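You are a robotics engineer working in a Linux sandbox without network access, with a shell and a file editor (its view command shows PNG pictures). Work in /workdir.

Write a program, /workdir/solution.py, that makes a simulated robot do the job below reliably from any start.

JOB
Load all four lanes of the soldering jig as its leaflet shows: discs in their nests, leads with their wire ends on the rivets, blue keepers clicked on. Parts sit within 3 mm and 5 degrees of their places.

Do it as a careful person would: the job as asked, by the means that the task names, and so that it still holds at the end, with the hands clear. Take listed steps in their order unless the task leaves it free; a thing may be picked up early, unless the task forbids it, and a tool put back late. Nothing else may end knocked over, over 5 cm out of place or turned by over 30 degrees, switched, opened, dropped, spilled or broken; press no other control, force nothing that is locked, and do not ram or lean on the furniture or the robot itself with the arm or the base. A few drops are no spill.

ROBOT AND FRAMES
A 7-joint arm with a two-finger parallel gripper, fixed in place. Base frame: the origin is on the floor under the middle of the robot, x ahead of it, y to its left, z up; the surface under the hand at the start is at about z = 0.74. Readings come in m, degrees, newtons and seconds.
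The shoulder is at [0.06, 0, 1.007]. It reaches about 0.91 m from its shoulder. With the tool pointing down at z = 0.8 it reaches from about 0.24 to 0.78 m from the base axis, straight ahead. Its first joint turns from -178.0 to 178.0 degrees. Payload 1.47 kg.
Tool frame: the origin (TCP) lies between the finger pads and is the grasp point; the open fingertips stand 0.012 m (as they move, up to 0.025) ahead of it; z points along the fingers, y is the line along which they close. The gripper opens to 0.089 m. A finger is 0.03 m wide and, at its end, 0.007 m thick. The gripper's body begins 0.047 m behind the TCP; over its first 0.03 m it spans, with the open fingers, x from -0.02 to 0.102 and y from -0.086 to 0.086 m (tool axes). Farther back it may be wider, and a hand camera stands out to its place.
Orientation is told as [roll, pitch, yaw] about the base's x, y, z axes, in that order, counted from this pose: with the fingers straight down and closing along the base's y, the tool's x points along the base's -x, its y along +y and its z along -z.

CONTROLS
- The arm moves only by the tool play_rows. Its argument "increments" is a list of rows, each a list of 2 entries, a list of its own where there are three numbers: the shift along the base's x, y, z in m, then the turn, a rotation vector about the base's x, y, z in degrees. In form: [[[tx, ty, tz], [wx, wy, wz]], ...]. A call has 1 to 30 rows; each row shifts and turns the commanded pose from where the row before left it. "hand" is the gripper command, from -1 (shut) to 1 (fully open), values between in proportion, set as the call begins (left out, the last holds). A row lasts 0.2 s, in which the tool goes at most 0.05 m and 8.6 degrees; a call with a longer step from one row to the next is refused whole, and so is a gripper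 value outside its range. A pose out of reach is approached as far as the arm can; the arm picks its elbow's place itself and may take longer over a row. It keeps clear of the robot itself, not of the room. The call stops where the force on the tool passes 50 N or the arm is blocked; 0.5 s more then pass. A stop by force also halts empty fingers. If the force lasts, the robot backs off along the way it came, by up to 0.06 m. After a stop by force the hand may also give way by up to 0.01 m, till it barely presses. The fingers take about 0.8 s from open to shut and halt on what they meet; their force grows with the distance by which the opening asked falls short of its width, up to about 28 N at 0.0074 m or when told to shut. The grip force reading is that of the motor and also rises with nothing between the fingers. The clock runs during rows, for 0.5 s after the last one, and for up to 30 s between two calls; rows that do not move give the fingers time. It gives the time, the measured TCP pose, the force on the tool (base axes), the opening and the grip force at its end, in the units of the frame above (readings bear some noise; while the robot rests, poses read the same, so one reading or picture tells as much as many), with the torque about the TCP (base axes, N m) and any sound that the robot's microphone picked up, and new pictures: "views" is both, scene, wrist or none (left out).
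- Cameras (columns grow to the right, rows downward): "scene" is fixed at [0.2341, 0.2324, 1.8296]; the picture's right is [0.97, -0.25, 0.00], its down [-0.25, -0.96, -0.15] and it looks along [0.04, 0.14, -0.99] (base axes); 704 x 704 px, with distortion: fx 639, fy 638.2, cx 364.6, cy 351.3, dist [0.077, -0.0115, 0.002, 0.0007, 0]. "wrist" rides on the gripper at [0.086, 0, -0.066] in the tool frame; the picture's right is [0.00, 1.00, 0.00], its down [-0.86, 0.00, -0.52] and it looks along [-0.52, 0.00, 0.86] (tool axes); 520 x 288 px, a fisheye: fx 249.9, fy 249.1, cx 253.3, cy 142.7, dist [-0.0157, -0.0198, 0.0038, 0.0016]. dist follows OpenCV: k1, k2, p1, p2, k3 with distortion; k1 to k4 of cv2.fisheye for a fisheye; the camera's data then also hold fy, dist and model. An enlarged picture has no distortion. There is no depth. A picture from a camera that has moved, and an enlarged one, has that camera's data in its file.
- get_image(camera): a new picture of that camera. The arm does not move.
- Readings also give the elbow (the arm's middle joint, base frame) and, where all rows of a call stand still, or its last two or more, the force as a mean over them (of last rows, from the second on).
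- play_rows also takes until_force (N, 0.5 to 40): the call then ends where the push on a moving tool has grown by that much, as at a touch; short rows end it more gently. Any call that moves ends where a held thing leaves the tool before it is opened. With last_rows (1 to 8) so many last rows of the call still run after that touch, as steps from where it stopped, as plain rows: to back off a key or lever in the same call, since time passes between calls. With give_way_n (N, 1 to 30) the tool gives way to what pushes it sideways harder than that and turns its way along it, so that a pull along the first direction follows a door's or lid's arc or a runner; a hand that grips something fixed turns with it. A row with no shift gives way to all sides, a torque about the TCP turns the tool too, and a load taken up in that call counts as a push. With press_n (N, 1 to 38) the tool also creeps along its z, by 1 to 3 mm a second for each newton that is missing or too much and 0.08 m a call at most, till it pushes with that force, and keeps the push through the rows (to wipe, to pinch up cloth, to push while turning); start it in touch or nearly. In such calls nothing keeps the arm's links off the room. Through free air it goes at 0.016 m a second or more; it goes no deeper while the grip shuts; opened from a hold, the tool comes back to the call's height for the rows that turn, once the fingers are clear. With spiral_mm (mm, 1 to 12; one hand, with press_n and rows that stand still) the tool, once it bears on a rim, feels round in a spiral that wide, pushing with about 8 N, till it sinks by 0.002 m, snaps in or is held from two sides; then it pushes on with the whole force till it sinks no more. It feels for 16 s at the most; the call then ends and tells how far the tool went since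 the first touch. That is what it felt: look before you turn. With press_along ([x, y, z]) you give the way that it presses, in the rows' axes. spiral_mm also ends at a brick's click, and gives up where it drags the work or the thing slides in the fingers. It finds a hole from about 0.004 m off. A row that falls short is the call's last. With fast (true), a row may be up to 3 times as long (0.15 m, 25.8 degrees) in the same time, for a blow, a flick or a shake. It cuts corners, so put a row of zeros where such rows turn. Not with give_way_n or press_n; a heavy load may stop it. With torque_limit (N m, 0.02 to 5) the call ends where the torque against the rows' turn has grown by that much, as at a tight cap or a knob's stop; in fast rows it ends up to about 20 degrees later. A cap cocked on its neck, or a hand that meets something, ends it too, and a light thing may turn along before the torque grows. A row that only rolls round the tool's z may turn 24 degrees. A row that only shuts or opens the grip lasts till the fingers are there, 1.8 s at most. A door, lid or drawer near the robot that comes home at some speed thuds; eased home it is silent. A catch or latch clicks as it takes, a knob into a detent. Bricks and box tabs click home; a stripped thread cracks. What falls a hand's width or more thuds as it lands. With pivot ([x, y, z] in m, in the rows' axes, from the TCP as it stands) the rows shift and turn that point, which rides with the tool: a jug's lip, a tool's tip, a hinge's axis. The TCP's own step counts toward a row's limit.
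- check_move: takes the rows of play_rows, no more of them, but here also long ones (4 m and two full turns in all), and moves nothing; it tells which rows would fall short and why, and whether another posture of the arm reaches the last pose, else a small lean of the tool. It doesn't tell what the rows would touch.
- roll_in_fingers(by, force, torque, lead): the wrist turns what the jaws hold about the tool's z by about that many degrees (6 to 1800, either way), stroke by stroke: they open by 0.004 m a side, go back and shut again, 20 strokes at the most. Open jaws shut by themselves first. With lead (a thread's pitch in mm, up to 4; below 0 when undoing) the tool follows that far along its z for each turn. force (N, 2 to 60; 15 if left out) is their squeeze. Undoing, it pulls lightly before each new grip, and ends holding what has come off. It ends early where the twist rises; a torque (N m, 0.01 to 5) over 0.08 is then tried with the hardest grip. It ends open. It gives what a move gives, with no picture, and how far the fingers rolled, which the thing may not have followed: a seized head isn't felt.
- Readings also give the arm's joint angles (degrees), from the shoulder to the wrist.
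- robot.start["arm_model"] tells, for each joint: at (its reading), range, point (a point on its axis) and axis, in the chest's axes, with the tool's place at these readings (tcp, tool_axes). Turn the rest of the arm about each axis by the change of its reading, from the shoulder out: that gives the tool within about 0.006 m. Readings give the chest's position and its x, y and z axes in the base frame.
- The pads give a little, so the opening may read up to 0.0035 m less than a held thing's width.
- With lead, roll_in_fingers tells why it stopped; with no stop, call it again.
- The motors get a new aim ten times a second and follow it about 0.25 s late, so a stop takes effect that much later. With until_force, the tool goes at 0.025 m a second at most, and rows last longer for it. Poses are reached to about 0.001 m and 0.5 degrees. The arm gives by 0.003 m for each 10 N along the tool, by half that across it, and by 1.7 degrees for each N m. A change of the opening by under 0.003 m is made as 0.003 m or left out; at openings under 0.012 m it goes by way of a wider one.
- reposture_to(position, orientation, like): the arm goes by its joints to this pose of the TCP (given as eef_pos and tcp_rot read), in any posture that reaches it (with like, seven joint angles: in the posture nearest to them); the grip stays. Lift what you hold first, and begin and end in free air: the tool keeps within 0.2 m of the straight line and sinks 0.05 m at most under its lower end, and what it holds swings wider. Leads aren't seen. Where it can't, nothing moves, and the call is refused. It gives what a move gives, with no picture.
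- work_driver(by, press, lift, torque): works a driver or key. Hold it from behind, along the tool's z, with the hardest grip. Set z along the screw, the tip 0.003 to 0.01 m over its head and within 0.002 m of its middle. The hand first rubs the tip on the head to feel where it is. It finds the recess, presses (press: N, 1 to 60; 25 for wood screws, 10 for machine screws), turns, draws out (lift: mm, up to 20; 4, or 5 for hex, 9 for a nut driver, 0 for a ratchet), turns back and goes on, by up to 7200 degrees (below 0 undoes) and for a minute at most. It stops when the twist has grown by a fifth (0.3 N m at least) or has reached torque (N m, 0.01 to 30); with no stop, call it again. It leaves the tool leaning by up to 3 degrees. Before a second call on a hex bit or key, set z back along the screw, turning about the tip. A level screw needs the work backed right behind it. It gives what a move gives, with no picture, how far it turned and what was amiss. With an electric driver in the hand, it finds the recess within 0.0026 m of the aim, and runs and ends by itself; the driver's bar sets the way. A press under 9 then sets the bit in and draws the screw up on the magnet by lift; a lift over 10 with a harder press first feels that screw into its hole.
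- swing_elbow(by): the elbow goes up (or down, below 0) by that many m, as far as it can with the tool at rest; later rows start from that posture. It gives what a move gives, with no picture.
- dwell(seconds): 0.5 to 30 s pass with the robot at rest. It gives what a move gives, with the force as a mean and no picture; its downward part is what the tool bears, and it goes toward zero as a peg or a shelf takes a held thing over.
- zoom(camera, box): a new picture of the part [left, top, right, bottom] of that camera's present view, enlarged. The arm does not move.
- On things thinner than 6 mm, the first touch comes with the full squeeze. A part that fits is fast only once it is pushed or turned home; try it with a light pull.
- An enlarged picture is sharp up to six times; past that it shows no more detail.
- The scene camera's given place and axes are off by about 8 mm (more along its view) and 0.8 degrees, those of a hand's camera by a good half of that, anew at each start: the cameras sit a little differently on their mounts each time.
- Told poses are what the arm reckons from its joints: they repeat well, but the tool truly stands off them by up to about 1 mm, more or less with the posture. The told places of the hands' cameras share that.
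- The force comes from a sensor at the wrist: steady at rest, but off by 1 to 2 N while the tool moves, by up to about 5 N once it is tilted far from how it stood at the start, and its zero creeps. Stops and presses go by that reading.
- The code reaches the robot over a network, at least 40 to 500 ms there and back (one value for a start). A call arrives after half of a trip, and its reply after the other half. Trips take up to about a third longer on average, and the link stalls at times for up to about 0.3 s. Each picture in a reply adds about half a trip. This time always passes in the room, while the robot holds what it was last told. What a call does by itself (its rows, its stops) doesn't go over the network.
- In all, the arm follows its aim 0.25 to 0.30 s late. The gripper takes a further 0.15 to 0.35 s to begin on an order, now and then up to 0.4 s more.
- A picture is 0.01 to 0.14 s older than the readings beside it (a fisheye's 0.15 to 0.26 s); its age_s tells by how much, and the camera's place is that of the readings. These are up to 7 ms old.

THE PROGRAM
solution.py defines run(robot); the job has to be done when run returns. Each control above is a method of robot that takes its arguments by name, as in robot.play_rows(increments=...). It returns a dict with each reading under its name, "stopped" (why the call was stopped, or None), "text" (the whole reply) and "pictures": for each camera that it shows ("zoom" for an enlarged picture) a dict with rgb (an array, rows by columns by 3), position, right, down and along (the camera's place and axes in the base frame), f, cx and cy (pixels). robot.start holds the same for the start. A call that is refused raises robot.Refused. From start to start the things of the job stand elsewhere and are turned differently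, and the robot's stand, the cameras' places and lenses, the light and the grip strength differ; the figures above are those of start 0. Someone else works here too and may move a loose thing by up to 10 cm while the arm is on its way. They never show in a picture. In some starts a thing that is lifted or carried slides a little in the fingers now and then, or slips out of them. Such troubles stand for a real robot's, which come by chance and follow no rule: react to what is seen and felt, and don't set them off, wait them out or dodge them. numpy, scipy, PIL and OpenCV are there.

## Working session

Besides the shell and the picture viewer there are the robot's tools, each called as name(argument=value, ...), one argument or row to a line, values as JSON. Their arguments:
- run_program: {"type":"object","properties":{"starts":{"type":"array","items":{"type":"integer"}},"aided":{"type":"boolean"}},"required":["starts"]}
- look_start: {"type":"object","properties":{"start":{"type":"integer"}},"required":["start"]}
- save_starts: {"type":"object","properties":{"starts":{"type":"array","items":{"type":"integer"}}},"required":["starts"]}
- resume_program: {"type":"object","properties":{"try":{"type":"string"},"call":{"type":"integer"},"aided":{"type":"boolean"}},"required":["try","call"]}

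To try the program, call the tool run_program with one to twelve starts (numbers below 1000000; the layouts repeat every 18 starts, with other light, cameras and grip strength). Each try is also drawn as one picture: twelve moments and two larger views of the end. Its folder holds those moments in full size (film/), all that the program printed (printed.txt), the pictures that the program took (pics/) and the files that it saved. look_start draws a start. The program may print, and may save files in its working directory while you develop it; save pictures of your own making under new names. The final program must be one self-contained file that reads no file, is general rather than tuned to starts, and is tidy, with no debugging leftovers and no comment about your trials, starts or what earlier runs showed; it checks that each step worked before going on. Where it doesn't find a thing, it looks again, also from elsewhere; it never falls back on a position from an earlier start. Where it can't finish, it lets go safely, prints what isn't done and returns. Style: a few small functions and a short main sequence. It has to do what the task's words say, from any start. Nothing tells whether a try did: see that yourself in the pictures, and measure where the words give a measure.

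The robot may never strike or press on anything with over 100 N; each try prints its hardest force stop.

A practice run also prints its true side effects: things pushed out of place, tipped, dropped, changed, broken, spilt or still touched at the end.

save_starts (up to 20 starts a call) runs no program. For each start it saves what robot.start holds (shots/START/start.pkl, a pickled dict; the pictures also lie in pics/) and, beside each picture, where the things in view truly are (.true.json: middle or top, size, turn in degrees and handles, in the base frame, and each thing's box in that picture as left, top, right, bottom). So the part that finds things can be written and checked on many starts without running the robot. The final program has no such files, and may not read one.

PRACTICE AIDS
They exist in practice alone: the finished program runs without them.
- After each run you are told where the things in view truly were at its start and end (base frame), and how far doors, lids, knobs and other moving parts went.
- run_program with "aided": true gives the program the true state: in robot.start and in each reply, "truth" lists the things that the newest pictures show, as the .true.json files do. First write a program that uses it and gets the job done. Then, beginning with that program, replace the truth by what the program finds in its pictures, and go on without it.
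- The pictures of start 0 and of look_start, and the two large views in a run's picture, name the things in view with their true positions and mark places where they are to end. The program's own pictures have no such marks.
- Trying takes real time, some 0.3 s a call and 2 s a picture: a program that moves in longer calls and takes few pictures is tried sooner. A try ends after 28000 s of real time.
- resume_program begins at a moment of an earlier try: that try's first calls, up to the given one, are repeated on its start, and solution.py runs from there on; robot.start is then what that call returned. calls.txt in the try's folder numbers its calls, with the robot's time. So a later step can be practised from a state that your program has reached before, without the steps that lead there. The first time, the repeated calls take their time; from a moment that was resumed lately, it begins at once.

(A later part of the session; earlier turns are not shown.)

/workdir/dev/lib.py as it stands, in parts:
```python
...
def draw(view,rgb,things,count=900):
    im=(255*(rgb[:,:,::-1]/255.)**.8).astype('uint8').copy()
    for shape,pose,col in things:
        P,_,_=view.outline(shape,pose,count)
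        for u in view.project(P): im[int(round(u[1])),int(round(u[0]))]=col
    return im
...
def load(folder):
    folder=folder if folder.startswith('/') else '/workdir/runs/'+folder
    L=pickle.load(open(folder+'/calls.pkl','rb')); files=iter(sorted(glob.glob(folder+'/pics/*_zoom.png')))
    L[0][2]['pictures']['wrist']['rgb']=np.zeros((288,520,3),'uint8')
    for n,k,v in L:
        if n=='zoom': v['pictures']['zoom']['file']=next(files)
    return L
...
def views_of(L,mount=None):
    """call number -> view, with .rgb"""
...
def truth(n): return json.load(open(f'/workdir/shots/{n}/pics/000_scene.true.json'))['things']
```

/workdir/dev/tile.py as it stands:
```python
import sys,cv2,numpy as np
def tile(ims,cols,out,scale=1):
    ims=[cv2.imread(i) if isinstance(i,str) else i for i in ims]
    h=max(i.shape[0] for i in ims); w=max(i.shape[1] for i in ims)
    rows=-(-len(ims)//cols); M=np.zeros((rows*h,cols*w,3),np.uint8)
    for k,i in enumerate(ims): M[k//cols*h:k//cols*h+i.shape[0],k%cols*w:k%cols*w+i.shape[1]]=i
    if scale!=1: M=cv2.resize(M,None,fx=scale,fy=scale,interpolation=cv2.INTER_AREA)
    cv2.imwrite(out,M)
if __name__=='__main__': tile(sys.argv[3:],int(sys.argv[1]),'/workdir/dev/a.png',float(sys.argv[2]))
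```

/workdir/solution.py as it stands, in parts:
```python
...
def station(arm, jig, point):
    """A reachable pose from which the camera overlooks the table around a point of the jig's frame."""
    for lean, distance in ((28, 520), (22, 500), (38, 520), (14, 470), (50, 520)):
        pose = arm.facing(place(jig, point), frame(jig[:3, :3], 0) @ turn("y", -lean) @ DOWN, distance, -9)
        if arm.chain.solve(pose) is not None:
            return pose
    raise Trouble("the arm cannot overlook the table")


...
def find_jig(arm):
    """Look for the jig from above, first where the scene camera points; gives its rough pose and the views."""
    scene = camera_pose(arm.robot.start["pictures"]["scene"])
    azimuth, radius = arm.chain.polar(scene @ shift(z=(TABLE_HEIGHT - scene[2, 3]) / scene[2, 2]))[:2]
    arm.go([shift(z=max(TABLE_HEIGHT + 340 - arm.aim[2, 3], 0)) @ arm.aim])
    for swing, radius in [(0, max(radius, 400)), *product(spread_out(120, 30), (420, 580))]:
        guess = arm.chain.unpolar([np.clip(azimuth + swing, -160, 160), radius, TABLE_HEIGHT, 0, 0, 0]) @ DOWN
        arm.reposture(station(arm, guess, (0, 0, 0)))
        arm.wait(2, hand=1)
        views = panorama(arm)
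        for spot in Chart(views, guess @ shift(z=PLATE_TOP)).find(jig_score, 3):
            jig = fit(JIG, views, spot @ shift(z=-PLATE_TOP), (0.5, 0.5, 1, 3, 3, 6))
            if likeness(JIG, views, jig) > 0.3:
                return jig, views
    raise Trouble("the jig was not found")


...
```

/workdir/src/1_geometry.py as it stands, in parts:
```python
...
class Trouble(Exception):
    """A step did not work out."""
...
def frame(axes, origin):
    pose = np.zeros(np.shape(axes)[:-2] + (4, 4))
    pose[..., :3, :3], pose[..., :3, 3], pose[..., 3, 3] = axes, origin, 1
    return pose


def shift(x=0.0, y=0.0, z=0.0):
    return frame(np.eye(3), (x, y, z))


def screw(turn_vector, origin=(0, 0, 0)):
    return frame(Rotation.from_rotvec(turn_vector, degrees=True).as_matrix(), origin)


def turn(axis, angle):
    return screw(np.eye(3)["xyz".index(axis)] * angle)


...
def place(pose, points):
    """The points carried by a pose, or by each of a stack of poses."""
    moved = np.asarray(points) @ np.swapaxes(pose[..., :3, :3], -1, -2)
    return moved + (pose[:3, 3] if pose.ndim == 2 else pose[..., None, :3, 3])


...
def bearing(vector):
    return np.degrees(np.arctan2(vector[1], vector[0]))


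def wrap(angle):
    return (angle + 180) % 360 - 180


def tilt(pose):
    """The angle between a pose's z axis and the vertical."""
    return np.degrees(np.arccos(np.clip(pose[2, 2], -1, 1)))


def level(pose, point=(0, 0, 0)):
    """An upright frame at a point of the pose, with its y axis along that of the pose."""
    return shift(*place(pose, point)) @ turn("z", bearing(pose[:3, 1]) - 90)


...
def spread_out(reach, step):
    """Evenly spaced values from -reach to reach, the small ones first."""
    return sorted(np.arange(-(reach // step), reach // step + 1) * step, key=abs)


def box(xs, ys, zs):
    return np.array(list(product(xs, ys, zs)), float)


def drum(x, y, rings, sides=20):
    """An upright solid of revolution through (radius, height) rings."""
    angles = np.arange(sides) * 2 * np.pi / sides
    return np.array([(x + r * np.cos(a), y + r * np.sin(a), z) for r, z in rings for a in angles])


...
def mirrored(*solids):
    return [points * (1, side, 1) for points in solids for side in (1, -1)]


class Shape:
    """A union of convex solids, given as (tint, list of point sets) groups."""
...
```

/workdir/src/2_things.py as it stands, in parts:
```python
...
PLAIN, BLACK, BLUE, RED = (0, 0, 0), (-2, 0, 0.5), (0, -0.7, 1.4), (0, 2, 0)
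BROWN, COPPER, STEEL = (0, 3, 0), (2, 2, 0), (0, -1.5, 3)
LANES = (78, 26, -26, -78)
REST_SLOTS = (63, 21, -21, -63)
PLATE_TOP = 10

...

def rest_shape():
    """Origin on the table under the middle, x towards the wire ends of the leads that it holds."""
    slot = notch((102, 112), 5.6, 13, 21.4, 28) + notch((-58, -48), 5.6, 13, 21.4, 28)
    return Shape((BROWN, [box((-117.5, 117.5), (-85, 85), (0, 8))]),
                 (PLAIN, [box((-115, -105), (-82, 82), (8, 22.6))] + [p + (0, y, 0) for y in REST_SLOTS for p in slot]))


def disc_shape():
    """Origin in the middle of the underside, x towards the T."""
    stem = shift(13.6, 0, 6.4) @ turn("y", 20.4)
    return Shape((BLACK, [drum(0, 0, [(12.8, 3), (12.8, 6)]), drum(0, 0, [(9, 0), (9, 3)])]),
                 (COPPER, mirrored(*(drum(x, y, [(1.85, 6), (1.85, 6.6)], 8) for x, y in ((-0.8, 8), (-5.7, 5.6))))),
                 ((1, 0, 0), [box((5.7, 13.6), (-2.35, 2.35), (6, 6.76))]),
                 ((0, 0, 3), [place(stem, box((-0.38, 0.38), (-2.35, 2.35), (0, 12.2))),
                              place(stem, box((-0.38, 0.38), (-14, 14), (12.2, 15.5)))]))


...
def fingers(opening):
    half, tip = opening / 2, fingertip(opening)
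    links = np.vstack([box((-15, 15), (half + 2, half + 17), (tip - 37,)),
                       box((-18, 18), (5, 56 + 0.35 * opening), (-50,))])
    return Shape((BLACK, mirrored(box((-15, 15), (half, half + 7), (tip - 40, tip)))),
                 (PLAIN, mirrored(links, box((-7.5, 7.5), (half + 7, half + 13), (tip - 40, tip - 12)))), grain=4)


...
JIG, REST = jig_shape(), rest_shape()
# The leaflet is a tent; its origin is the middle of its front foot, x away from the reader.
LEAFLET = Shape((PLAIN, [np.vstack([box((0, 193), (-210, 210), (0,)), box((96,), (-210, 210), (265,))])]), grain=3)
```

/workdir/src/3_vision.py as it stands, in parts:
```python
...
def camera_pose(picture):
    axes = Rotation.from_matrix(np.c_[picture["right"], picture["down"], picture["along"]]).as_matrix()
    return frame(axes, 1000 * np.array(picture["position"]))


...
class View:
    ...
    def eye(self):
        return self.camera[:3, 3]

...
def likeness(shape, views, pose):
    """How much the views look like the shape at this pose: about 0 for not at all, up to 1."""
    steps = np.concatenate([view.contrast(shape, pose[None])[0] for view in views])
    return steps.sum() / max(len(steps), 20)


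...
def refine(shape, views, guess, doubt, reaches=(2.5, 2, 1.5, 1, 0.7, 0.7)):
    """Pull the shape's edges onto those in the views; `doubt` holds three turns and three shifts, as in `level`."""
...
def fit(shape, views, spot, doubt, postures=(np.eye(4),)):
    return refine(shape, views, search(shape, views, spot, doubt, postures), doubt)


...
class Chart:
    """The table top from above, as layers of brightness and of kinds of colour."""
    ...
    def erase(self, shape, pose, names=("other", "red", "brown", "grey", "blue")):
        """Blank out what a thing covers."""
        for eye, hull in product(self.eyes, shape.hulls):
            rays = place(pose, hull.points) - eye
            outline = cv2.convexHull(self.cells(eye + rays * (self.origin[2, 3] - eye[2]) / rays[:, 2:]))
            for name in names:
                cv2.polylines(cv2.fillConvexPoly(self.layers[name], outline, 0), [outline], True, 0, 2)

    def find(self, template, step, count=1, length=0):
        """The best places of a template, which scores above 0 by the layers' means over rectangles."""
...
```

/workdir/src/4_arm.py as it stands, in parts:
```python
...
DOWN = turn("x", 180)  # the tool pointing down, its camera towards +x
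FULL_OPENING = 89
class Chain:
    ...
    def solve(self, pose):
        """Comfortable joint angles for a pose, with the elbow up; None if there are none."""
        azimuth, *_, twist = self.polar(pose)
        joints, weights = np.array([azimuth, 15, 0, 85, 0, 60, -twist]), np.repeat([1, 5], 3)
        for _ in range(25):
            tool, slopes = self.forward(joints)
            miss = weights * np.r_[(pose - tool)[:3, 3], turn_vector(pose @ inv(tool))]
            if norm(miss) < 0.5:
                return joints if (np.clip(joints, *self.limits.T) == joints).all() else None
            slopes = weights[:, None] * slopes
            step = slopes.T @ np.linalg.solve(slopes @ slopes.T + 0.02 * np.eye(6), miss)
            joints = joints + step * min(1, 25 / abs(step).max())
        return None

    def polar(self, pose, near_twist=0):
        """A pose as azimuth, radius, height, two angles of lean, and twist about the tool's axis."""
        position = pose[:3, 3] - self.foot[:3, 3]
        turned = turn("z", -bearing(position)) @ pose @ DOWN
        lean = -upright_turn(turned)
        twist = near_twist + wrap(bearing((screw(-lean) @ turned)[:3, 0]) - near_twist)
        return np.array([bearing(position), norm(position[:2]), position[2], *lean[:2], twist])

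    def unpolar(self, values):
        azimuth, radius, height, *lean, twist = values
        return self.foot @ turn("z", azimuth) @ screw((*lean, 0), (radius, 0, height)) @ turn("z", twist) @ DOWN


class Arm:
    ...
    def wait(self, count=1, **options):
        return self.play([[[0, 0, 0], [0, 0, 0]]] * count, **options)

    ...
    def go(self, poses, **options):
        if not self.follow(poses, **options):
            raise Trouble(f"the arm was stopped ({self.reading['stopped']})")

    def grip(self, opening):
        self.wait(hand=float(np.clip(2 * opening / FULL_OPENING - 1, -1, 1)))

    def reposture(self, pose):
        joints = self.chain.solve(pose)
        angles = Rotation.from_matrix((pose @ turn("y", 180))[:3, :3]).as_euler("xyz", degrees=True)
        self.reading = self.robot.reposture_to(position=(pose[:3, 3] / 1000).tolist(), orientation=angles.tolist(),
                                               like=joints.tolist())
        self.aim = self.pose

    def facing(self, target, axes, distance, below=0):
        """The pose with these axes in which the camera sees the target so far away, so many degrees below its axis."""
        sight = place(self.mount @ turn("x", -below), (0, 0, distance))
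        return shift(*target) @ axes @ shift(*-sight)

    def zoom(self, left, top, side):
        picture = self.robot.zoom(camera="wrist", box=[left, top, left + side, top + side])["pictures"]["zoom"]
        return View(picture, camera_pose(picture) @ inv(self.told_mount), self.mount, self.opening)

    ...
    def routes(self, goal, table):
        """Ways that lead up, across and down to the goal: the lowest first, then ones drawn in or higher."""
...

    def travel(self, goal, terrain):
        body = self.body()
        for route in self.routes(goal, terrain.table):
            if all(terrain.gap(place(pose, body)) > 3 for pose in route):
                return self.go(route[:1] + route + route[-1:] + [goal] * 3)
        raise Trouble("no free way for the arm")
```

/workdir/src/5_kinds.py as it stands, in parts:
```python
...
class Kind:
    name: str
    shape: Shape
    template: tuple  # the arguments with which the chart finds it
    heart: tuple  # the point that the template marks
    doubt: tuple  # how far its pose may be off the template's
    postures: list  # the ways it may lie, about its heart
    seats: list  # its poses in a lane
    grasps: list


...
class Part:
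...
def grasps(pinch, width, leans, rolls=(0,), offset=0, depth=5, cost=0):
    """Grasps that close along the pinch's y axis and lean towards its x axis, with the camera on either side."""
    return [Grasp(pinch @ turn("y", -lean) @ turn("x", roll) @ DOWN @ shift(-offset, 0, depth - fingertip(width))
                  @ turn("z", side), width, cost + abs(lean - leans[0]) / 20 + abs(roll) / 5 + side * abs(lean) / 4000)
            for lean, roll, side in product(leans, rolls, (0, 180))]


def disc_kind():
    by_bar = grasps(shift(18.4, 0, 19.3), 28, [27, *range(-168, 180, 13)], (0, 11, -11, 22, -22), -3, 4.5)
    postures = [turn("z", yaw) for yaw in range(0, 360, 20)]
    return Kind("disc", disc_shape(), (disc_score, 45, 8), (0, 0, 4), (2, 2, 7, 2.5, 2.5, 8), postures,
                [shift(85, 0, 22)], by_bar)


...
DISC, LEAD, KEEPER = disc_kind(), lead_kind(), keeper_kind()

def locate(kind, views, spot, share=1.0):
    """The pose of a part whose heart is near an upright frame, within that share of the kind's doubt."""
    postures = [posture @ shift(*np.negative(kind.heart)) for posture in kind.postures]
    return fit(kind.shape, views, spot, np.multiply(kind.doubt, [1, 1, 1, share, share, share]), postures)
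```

View /workdir/dev/a.png

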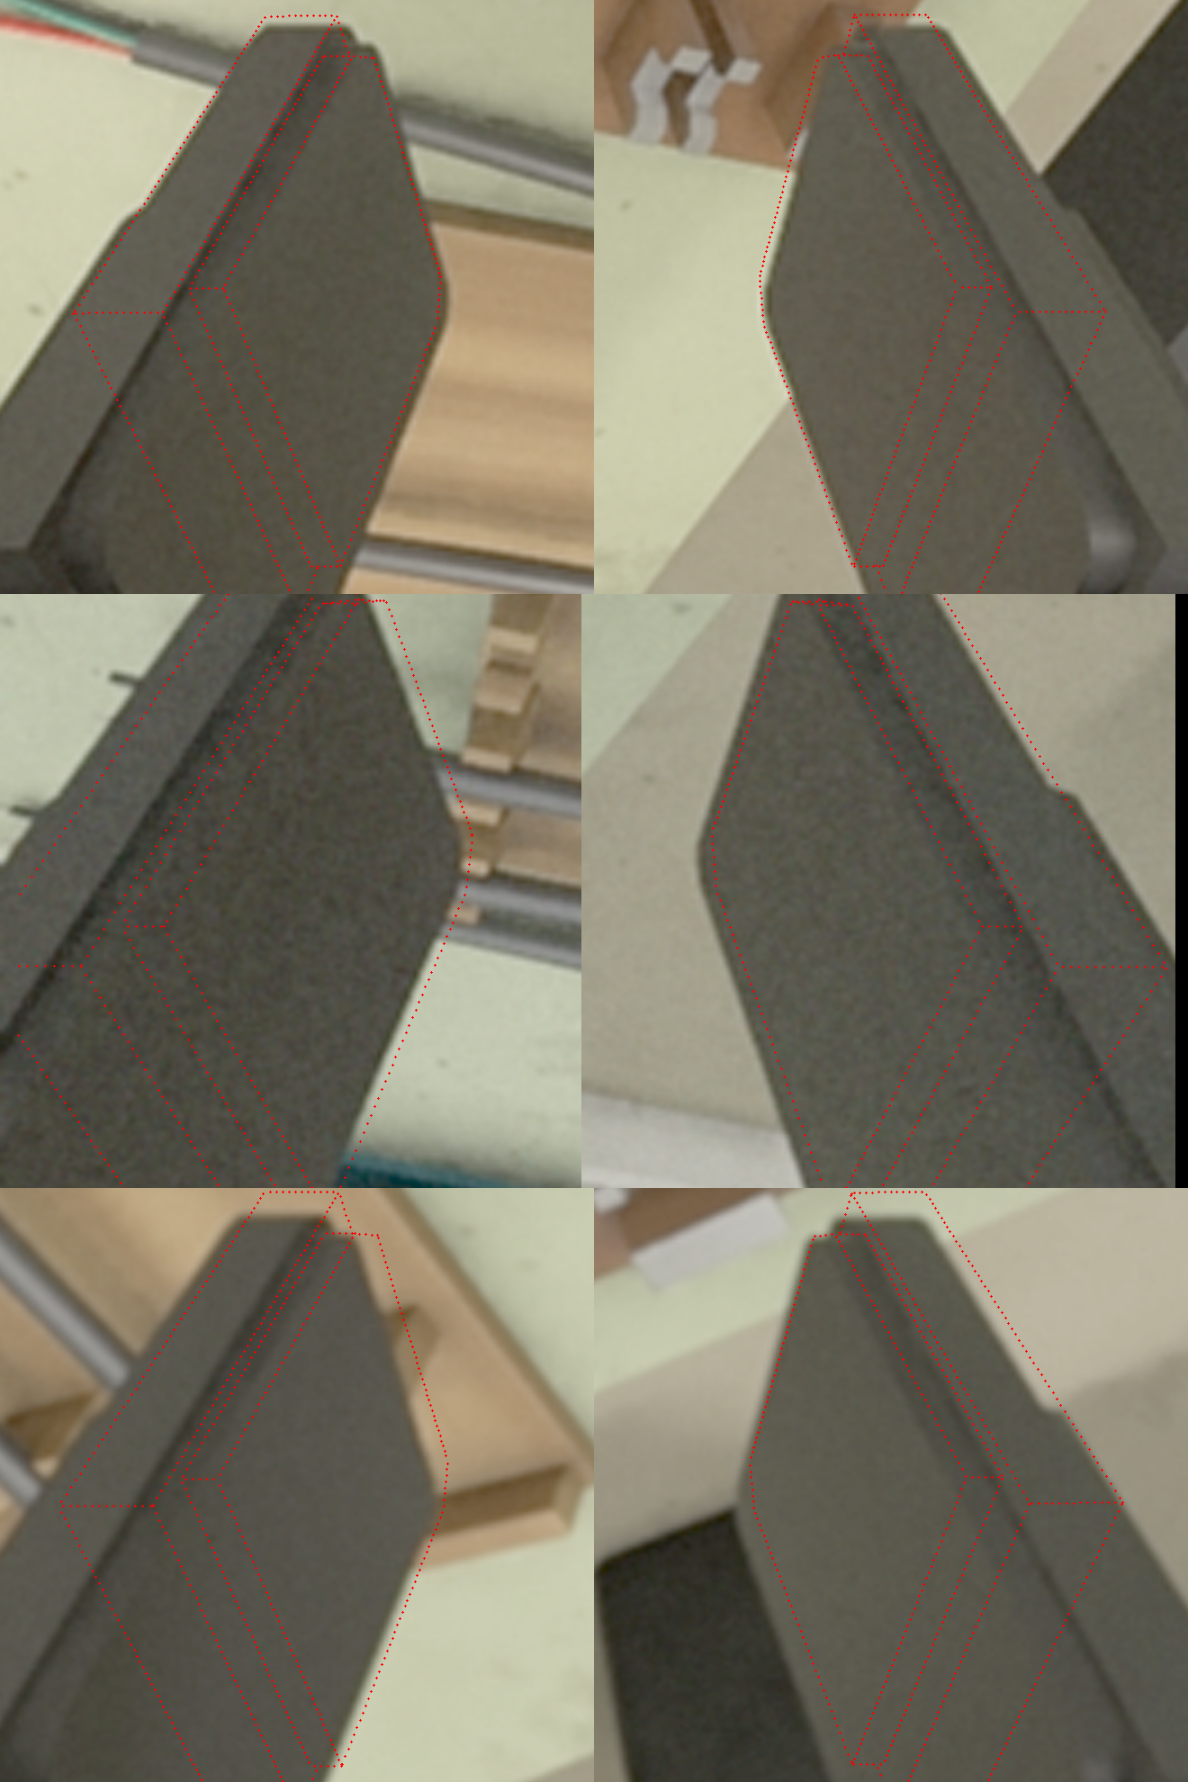

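```bash
cd /workdir
python3 - <<'E'
s=open('src/2_things.py').read()
s=s.replace("return Shape((BLACK, mirrored(box((-15, 15), (half, half + 7), (tip - 40, tip)))),\n                 (PLAIN, mirrored(links, box((-7.5, 7.5), (half + 7, half + 13), (tip - 40, tip - 12)))), grain=4)",
"return Shape((PLAIN, mirrored(box((-15, 15), (half, half + 7), (tip - 40, tip)), links,\n                                  box((-7.5, 7.5), (half + 7, half + 13), (tip - 40, tip - 12)))), grain=4)")
a=s.index("def rest_shape"); b=s.index("def disc_shape")
s=s[:a]+'''def rest_shape():
    """Origin on the table under the middle, x along the leads; it has room for its ribs either way round."""
    ribs = [box((side * near, side * far), (-82, 82), (8, 28)) for side in (1, -1) for near, far in ((48, 58), (102, 115))]
    return Shape((BROWN, [box((-117.5, 117.5), (-85, 85), (0, 8))]), (PLAIN, ribs))


'''+s[b:]
s=s.replace("REST_SLOTS = (63, 21, -21, -63)\n","")
a=s.index("# The leaflet is a tent")
s=s[:a]+'''COLUMN = Shape((PLAIN, [drum(0, 0, [(95, 0), (95, 350)])]), grain=3)
# The leaflet is a tent, here with room to spare; its origin is the middle of its front foot, x away from the reader.
LEAFLET = Shape((PLAIN, [np.vstack([box((-2, 200), (-222, 222), (0,)), box((84, 110), (-222, 222), (280,))])]), grain=3)


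'''
open('src/2_things.py','w').write(s)

s=open('src/4_arm.py').read()
s=s.replace('''            if norm(miss) < 0.5:
                return joints if (np.clip(joints, *self.limits.T) == joints).all() else None
            slopes = weights[:, None] * slopes
            step = slopes.T @ np.linalg.solve(slopes @ slopes.T + 0.02 * np.eye(6), miss)
            joints = joints + step * min(1, 25 / abs(step).max())
''','''            if norm(miss) < 0.5:
                return joints if abs(joints[2]) < 45 else None
            slopes = weights[:, None] * slopes * (joints[:, None] != self.limits).all(1)
            step = slopes.T @ np.linalg.solve(slopes @ slopes.T + 0.02 * np.eye(6), miss)
            joints = np.clip(joints + step * min(1, 25 / abs(step).max()), *self.limits.T)
''')
a=s.index("    def travel(self")
s=s[:a]+'''    def route(self, goal, terrain):
        body = self.body()
        return next((route for route in self.routes(goal, terrain.table)
                     if all(terrain.gap(place(pose, body)) > 1 for pose in route)), None)

    def travel(self, goal, terrain):
        route = self.route(goal, terrain)
        if not route:
            raise Trouble("there is no free way for the arm")
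        self.go(route[:1] + route + route[-1:] + [goal] * 3)


'''
open('src/4_arm.py','w').write(s)

s=open('src/5_kinds.py').read()
s=s.replace("cost + abs(lean - leans[0]) / 20 + abs(roll) / 5 + side * abs(lean) / 4000)","cost + abs(lean - leans[0]) / 20 + abs(roll) / 5 + side / 150)")
s=s.replace("[27, *range(-168, 180, 13)]","sorted(range(-168, 180, 13), key=lambda lean: abs(lean - 27))")
s=s.replace("    grasps: list\n","    grasps: list  # those that cost less than 1 are fit for the lanes\n")
a=s.index("def locate")
s=s[:a]+'''def locate(kind, views, spot):
    """The pose of a part whose heart is near an upright frame; None if the views show no such part there."""
    postures = [posture @ shift(*np.negative(kind.heart)) for posture in kind.postures]
    pose = fit(kind.shape, views, spot, kind.doubt, postures)
    return pose if likeness(kind.shape, views, pose) > 0.33 else None


'''
open('src/5_kinds.py','w').write(s)
E
cat > src/6_bench.py <<'E'
# ---------------------------------------------------------------- what is on the table

TABLE_HEIGHT = 740
CLUTTER_HEIGHT = 60
# The points of the jig's frame over which the table is surveyed; the later ones serve when something is missing.
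STATIONS = ((-10, 170, 0), (-80, -90, 0), (50, -60, 0), (-130, 130, 0), (-140, -190, 0), (20, 290, 0))


class Bench:
    """The jig, the other fixtures by their shapes, the parts, and the lie of the ground between them."""

    def __init__(self, jig, foot):
        self.jig, self.parts = jig, []
        self.fixtures = {JIG: jig, COLUMN: foot @ shift(z=jig[2, 3])}
        self.ground = np.zeros((Chart.SIZE * Chart.CELL,) * 2, np.float32)

    def things(self, but=None):
        return [(part.kind.shape, part.pose) for part in self.parts if part is not but]

    def terrain(self, margin=4, but=None):
        return Terrain(self.jig, self.ground, [*self.fixtures.items(), *self.things(but)], margin)

    def loose(self, kind=None):
        return [part for part in self.parts if part.lane is None and kind in (None, part.kind)]

    def empty_lanes(self, kind):
        return [lane for lane in LANES if not any(part.kind is kind and part.lane == lane for part in self.parts)]


class Terrain:
    """The heights of the ground and of (shape, pose) pairs on it, widened by a margin, in cells of one millimetre."""

    def __init__(self, jig, ground, things, margin):
        self.jig, self.table, self.heights = jig, jig[2, 3], ground.copy()
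        for shape, pose in things:
            points = place(pose, shape.cloud)
            np.maximum.at(self.heights, self.cells(points), np.float32(points[:, 2] - self.table))
        self.heights = cv2.dilate(self.heights, np.ones((2 * margin + 1,) * 2))

    def cells(self, points):
        cells = np.round(place(inv(self.jig), points)[:, 1::-1]).astype(int) + len(self.heights) // 2
        return tuple(np.clip(cells, 0, len(self.heights) - 1).T)

    def under(self, points):
        return self.heights[self.cells(points)]

    def gap(self, points):
        return (points[:, 2] - self.table - self.under(points)).min()


def station(arm, jig, point):
    """A reachable pose from which the camera overlooks the table around a point of the jig's frame."""
    for lean, distance in ((28, 520), (22, 500), (38, 520), (14, 470), (50, 520)):
        pose = arm.facing(place(jig, point), frame(jig[:3, :3], 0) @ turn("y", -lean) @ DOWN, distance, -9)
        if arm.chain.solve(pose) is not None:
            return pose
    raise Trouble("the arm cannot overlook the table")


def panorama(arm):
    return [arm.zoom(left, 0, 200) for left in (63, 243)]


def find_jig(arm):
    """Look for the jig from above, first where the scene camera points; gives its rough pose and a view of it."""
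    scene = camera_pose(arm.robot.start["pictures"]["scene"])
    azimuth, radius = arm.chain.polar(scene @ shift(z=(TABLE_HEIGHT - scene[2, 3]) / scene[2, 2]))[:2]
    arm.go([shift(z=max(TABLE_HEIGHT + 340 - arm.aim[2, 3], 0)) @ arm.aim])
    for swing, radius in [(0, max(radius, 400)), *product(spread_out(120, 30), (420, 580))]:
        guess = arm.chain.unpolar([np.clip(azimuth + swing, -160, 160), radius, TABLE_HEIGHT, 0, 0, 0]) @ DOWN
        arm.reposture(station(arm, guess, (0, 0, 0)))
        arm.wait(2, hand=1)
        views = panorama(arm)
        for spot in Chart(views, guess @ shift(z=PLATE_TOP)).find(jig_score, 3):
            jig = fit(JIG, views, spot @ shift(z=-PLATE_TOP), (0.5, 0.5, 1, 3, 3, 9))
            if likeness(JIG, views, jig) > 0.3:
                return jig, views[0]
    raise Trouble("the jig was not found")


def reconcile(told_mount, jig, sightings):
    """The camera's mount and the level jig that best agree with (tool pose, jig pose seen by the camera) pairs."""
    marks = box((-200, 80), (-80, 80), (20,))

    def poses(values):
        return told_mount @ screw(values[:3], values[3:6]), level(jig) @ screw((0, 0, values[6]), values[7:])

    def misses(values):
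        mount, pose = poses(values)
        return np.r_[np.ravel([place(tool @ mount @ seen - pose, marks) for tool, seen in sightings]),
                     values[:3] / 0.6, values[3:6] / 10]

    return poses(least_squares(misses, np.zeros(10), loss="soft_l1").x)


def calibrate(arm, jig, view):
    """Work out how the camera truly sits on the hand by seeing the jig from several sides; gives the bench."""
    sightings = [(view.tool, inv(view.camera) @ jig)]
    outward = bearing((jig - arm.chain.foot)[:3, 3])
    for twist, lean in ((75, 25), (0, 0), (-75, 25), (-40, 0), (40, 25), (90, 0), (-90, 0)):
        pose = arm.facing(place(jig, (-70, 0, 0)), turn("z", outward + twist) @ turn("y", -lean) @ DOWN, 290, -8)
        terrain = Bench(level(jig), arm.chain.foot).terrain()
        if arm.route(pose, terrain):
            arm.travel(pose, terrain)
            view = arm.zoom(109, 0, 288)
            seen = fit(JIG, [view], level(jig), (0.5, 0.5, 0.6, 5, 5, 6))
            if likeness(JIG, [view], seen) > 0.25:
                sightings.append((view.tool, inv(view.camera) @ seen))
                arm.mount, jig = reconcile(arm.told_mount, jig, sightings)
        if len(sightings) == 4:
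            return Bench(jig, arm.chain.foot)
    raise Trouble("the jig could not be measured")


def take_stock(bench, views):
    """Bring the bench up to date with views of the whole table."""
    chart = Chart(views, bench.jig @ shift(z=PLATE_TOP))
    chart.erase(JIG, bench.jig, ("other", "brown"))
    for spot in chart.find(leaflet_score, 3):
        bench.fixtures[LEAFLET] = spot @ shift(z=-PLATE_TOP)
    if LEAFLET in bench.fixtures:
        chart.erase(LEAFLET, bench.fixtures[LEAFLET])
    for spot in chart.find(rest_score, 3):
        bench.fixtures[REST] = fit(REST, views, spot @ shift(z=-PLATE_TOP), (0.01, 0.01, 1, 3, 3, 0.01))
        chart.erase(REST, bench.fixtures[REST], ("other",))
    bench.parts = [part for part in bench.parts
                   if part.lane is not None and likeness(part.kind.shape, views, part.pose) > 0.15]
    for part in bench.parts:
        chart.erase(part.kind.shape, part.pose)
    for kind in (LEAD, KEEPER, DISC):
        for spot in chart.find(*kind.template):
            if len(bench.loose(kind)) < len(bench.empty_lanes(kind)) and chart.has("grey", "blue", "other", at=spot):
                pose = locate(kind, views, spot)
                if pose is not None:
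                    bench.parts.append(Part(kind, pose))
                    chart.erase(kind.shape, pose)
    clutter = cv2.morphologyEx(chart.layers["other"], cv2.MORPH_OPEN, np.ones((9, 9)))
    brink = 1 - cv2.erode(np.float32(chart.top), np.ones((25, 25)))
    bench.ground = np.kron(np.where(clutter, CLUTTER_HEIGHT, -brink / 2), np.ones((Chart.CELL,) * 2, np.float32))


def survey(arm, bench, wanted):
    """Look over the table from two places, and from more while the leaflet or a wanted kind of part is missing."""
    views = []
    arm.grip(FULL_OPENING)
    for point in STATIONS:
        arm.travel(station(arm, bench.jig, point), bench.terrain())
        pair = panorama(arm)
        seen = refine(JIG, pair, bench.jig, (0.15, 0.15, 0.3, 2, 2, 1))
        for view in pair:
            view.camera = bench.jig @ inv(seen) @ view.camera
        views = pair + views[:2]
        if len(views) > 2:
            take_stock(bench, views)
            if LEAFLET in bench.fixtures and all(len(bench.loose(k)) == len(bench.empty_lanes(k)) for k in wanted):
                return
    if LEAFLET not in bench.fixtures:
        raise Trouble("the leaflet was not found")


E
python3 - <<'E'
s=open('/workdir/src/6_bench.py').read()
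s=s.replace(' and chart.has("grey", "blue", "other", at=spot)','')
open('/workdir/src/6_bench.py','w').write(s)
E
cat > dev/v6.py <<'E'
exec(open('/workdir/dev/lib.py').read())
C=pickle.load(open('/workdir/dev/cal.pkl','rb'))
def compare(bench,T):
    out=[]
    for t in T:
        kind={'black holder disc':DISC,'straight holder lead':LEAD,'blue keeper':KEEPER}.get(t['name'])
        if not kind: continue
        c=1000*np.array(t['centre']); P=[p for p in bench.parts if p.kind is kind]
        if not P: out.append(kind.name[0]+' none'); continue
        mid={DISC:(3.3,0,10.5),LEAD:(112.5,0,0),KEEPER:(0,0,10.4)}[kind]
        p=min(P,key=lambda p:norm(place(p.pose,mid)-c)); e=place(p.pose,mid)-c
        yaw=bearing(p.pose[:3,0])-180 if kind is DISC else bearing(p.pose[:3,0])-90 if kind is LEAD else bearing(p.pose[:3,2])+90
        out.append('%s %d,%d,%d/%d/%d'%(kind.name[0],*e.round(),round(wrap(yaw-t['yaw'])),tilt(p.pose)))
    return ' | '.join(sorted(out))
if __name__=='__main__':
  ims=[]
  for n in map(int,sys.argv[1:]):
    m,j=C[n]; a,V=views_of(load(f'011_start{n}'),m); V=list(V.values())[4:8]; b=Bench(j,a.chain.foot); t=time.time()
    for pair in (V[:2],V[2:]):
        seen=refine(JIG,pair,j,(0.15, 0.15, 0.3, 2, 2, 1))
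        for v in pair: v.camera=j@inv(seen)@v.camera
    take_stock(b,V); print(n,'%.1fs'%(time.time()-t),compare(b,truth(n))); print('     ',['%.2f'%likeness(p.kind.shape,V,p.pose) for p in b.parts], (inv(j)@b.fixtures[LEAFLET])[:2,3], REST in b.fixtures and b.fixtures[REST][:2,3])
    h=b.terrain(1).heights; im=cv2.applyColorMap(np.uint8(np.clip(h*3+30,0,255)*(h>=0)),cv2.COLORMAP_TURBO); ims.append(np.rot90(im[::-1][60:1060,200:900][::-1],1)[:,::-1].copy())
  tile(ims,4,'/workdir/dev/a.png',.48)
E
python3 dev/v6.py 0 1 2 3 4 5 6 9
```

```text
0 10.6s d -1,-1,-1/-1/3 | d -2,0,0/0/0 | d -2,0,0/1/1 | d -2,1,0/2/1 | k -1,-1,-2/0/87 | k -1,0,0/0/91 | k -1,0,0/1/91 | k -2,0,0/0/91 | l -1,0,0/0/1 | l -2,0,0/0/1 | l -2,0,0/1/0 | l -2,0,1/0/2
      ['0.76', '0.59', '0.64', '0.52', '0.52', '0.52', '0.54', '0.46', '0.54', '0.58', '0.40', '0.57'] [176.   2.] [203.18 514.  ]
1 10.7s d -1,2,1/-1/0 | d -2,1,0/-1/1 | d -2,1,1/0/3 | d -2,2,1/1/4 | k -1,1,0/0/88 | k -1,1,1/-2/86 | k -1,2,1/-1/92 | k -1,2,1/1/93 | l -1,0,0/0/0 | l -1,0,0/0/2 | l -1,0,1/0/5 | l -1,1,0/1/2
      ['0.57', '0.55', '0.71', '0.58', '0.49', '0.49', '0.50', '0.47', '0.47', '0.41', '0.57', '0.60'] [186.  50.] [244.97 545.25]
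2 9.0s d -1,-2,0/-1/1 | d -1,-2,0/-1/1 | d -1,1,0/0/1 | d -2,0,2/2/4 | k -1,-1,0/-1/91 | k -1,-1,0/0/91 | k -1,-2,0/-1/91 | k -1,1,2/1/89 | l 0,0,-1/0/3 | l 0,0,0/0/3 | l 1,0,0/0/5 | l 1,2,-1/0/2
      ['0.53', '0.55', '0.55', '0.62', '0.49', '0.47', '0.47', '0.46', '0.55', '0.49', '0.61', '0.61'] [170. 104.] [191.35 466.71]
3 9.1s d -1,1,0/-1/1 | d -1,1,0/-2/1 | d -1,1,1/0/2 | d 0,2,1/-1/3 | k -1,-1,0/1/89 | k -1,0,-1/0/89 | k -1,0,1/1/90 | k -1,1,1/-1/90 | l -1,0,0/0/0 | l -1,1,-1/-1/1 | l 0,0,0/0/2 | l 1,1,-1/-1/8
      ['0.77', '0.64', '0.61', '0.62', '0.49', '0.43', '0.45', '0.47', '0.50', '0.57', '0.59', '0.63'] [198. -64.] [366.54 134.96]
4 9.5s d 1,1,-1/1/0 | d 1,1,-1/1/3 | d 1,1,0/-1/1 | d 1,1,0/2/2 | k 0,1,0/1/92 | k 1,0,0/0/87 | k 1,0,0/0/91 | k 1,1,0/0/92 | l 1,0,0/0/16 | l 1,1,-1/0/2 | l 1,1,1/0/2 | l 2,9,-9/-4/5
      ['0.64', '0.54', '0.73', '0.59', '0.45', '0.48', '0.46', '0.43', '0.61', '0.49', '0.60', '0.58'] [174. -40.] [475.4  292.73]
5 10.5s d -1,1,0/2/3 | d -1,2,2/2/2 | d -292,-35,2/-153/2 | d 1,1,0/-3/2 | k 0,0,0/0/92 | k 0,0,0/1/93 | k 0,1,1/0/90 | k 0,1,1/0/92 | l -1,1,-1/0/2 | l 0,0,0/0/4 | l 0,1,-1/0/4 | l 0,1,-2/0/6
      ['0.54', '0.49', '0.43', '0.64', '0.47', '0.45', '0.44', '0.39', '0.50', '0.46', '0.48'] [202.   6.] [424.21 613.47]
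6 11.4s d -1,0,1/-1/2 | d -1,0,1/1/0 | d 0,-1,0/-1/1 | d 0,-1,0/-2/0 | k 0,-1,0/0/89 | k 0,-2,1/0/90 | k 1,-2,0/0/92 | k 1,-2,1/0/87 | l -2,6,-9/-3/2 | l 1,-1,0/-1/3 | l 1,0,0/-1/1 | l 1,1,0/0/3
      ['0.50', '0.46', '0.63', '0.51', '0.51', '0.55', '0.51', '0.48', '0.56', '0.55', '0.57', '0.57'] [136. 104.] [195.86 520.17]
9 11.5s d -1,0,0/1/3 | d -1,2,0/0/3 | d -2,1,0/2/3 | d -2,1,1/0/3 | k -1,0,0/0/89 | k -1,2,1/-1/89 | k 0,0,-2/0/92 | k 0,1,-1/1/90 | l -1,0,0/-1/2 | l -1,0,1/-1/9 | l -1,0,2/-1/5 | l -1,1,0/0/2
      ['0.66', '0.59', '0.57', '0.49', '0.43', '0.51', '0.41', '0.45', '0.60', '0.56', '0.60', '0.57'] [188. -72.] [187.93 519.29]
```

View /workdir/dev/a.png

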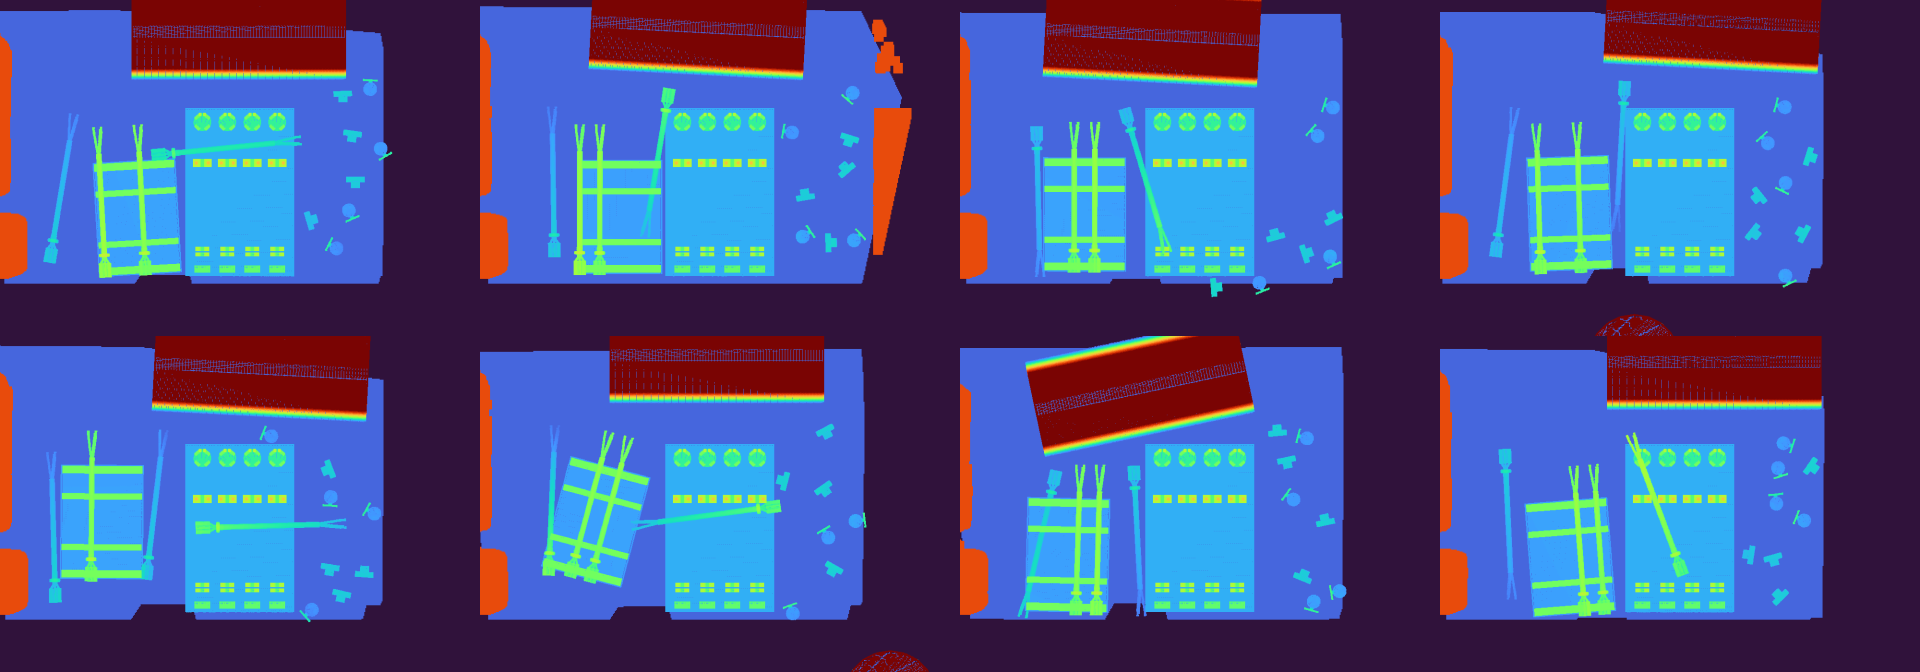

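```bash
cd /workdir; cat > dev/v7.py <<'E'
exec(open('/workdir/dev/v6.py').read().split("if __name__")[0])
ims=[]
for n,k in ((4,0),(6,0),(5,1)):
    m,j=C[n]; a,V=views_of(load(f'011_start{n}'),m); V=list(V.values())[4:8]; b=Bench(j,a.chain.foot); t=time.time()
    take_stock(b,V); print(compare(b,truth(n)))
    for v in (V[k],V[k+2]): ims.append(draw(v,v.rgb,[(s,p,(0,255,255)) for s,p in b.things()],400))
    if n==5:
        c=Chart(V,j@shift(z=10)); 
        for s in c.find(disc_score,45,20): print(s[:2,3].round(),end='')
tile(ims,3,'/workdir/dev/a.png',1.2)
E
python3 dev/v7.py
```

```text
d 1,-1,-3/-1/1 | d 1,0,-1/1/2 | d 2,0,-3/0/3 | d 2,0,-3/2/1 | k 0,-1,-3/0/89 | k 1,-1,-2/0/89 | k 1,-1,-2/1/88 | k 1,-1,-2/1/93 | l 0,1,-2/0/11 | l 1,0,-1/0/8 | l 1,2,-3/-1/0 | l 1,8,-9/-4/5
d -1,-2,0/0/1 | d -1,0,1/3/5 | d -1,0,2/-1/3 | d 0,-1,1/-2/1 | k -1,-1,1/0/89 | k 0,-1,1/0/89 | k 0,-2,1/0/92 | k 1,-2,1/0/88 | l -1,6,-8/-3/4 | l 1,-1,0/-1/4 | l 1,0,1/-1/0 | l 1,1,0/0/17
d -1,1,0/1/1 | d -1,2,1/0/1 | d -292,-35,1/-155/1 | d 0,1,0/-2/2 | k -1,0,0/0/90 | k 0,0,-1/0/91 | k 0,0,0/-1/88 | k 0,1,0/0/90 | l -1,1,-1/0/2 | l 0,0,-3/0/11 | l 0,1,-1/0/11 | l 0,4,-5/-2/5
[426.  73.][714. 101.][324. 117.][610. 129.][492. 133.][234. 203.][458. 239.][390. 129.][510. 223.][324. 727.][360. 863.][798.  87.][726. 415.][574. 253.][574. 457.][246. 253.][246. 457.][412. 871.][548. 661.][780. 275.]
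```

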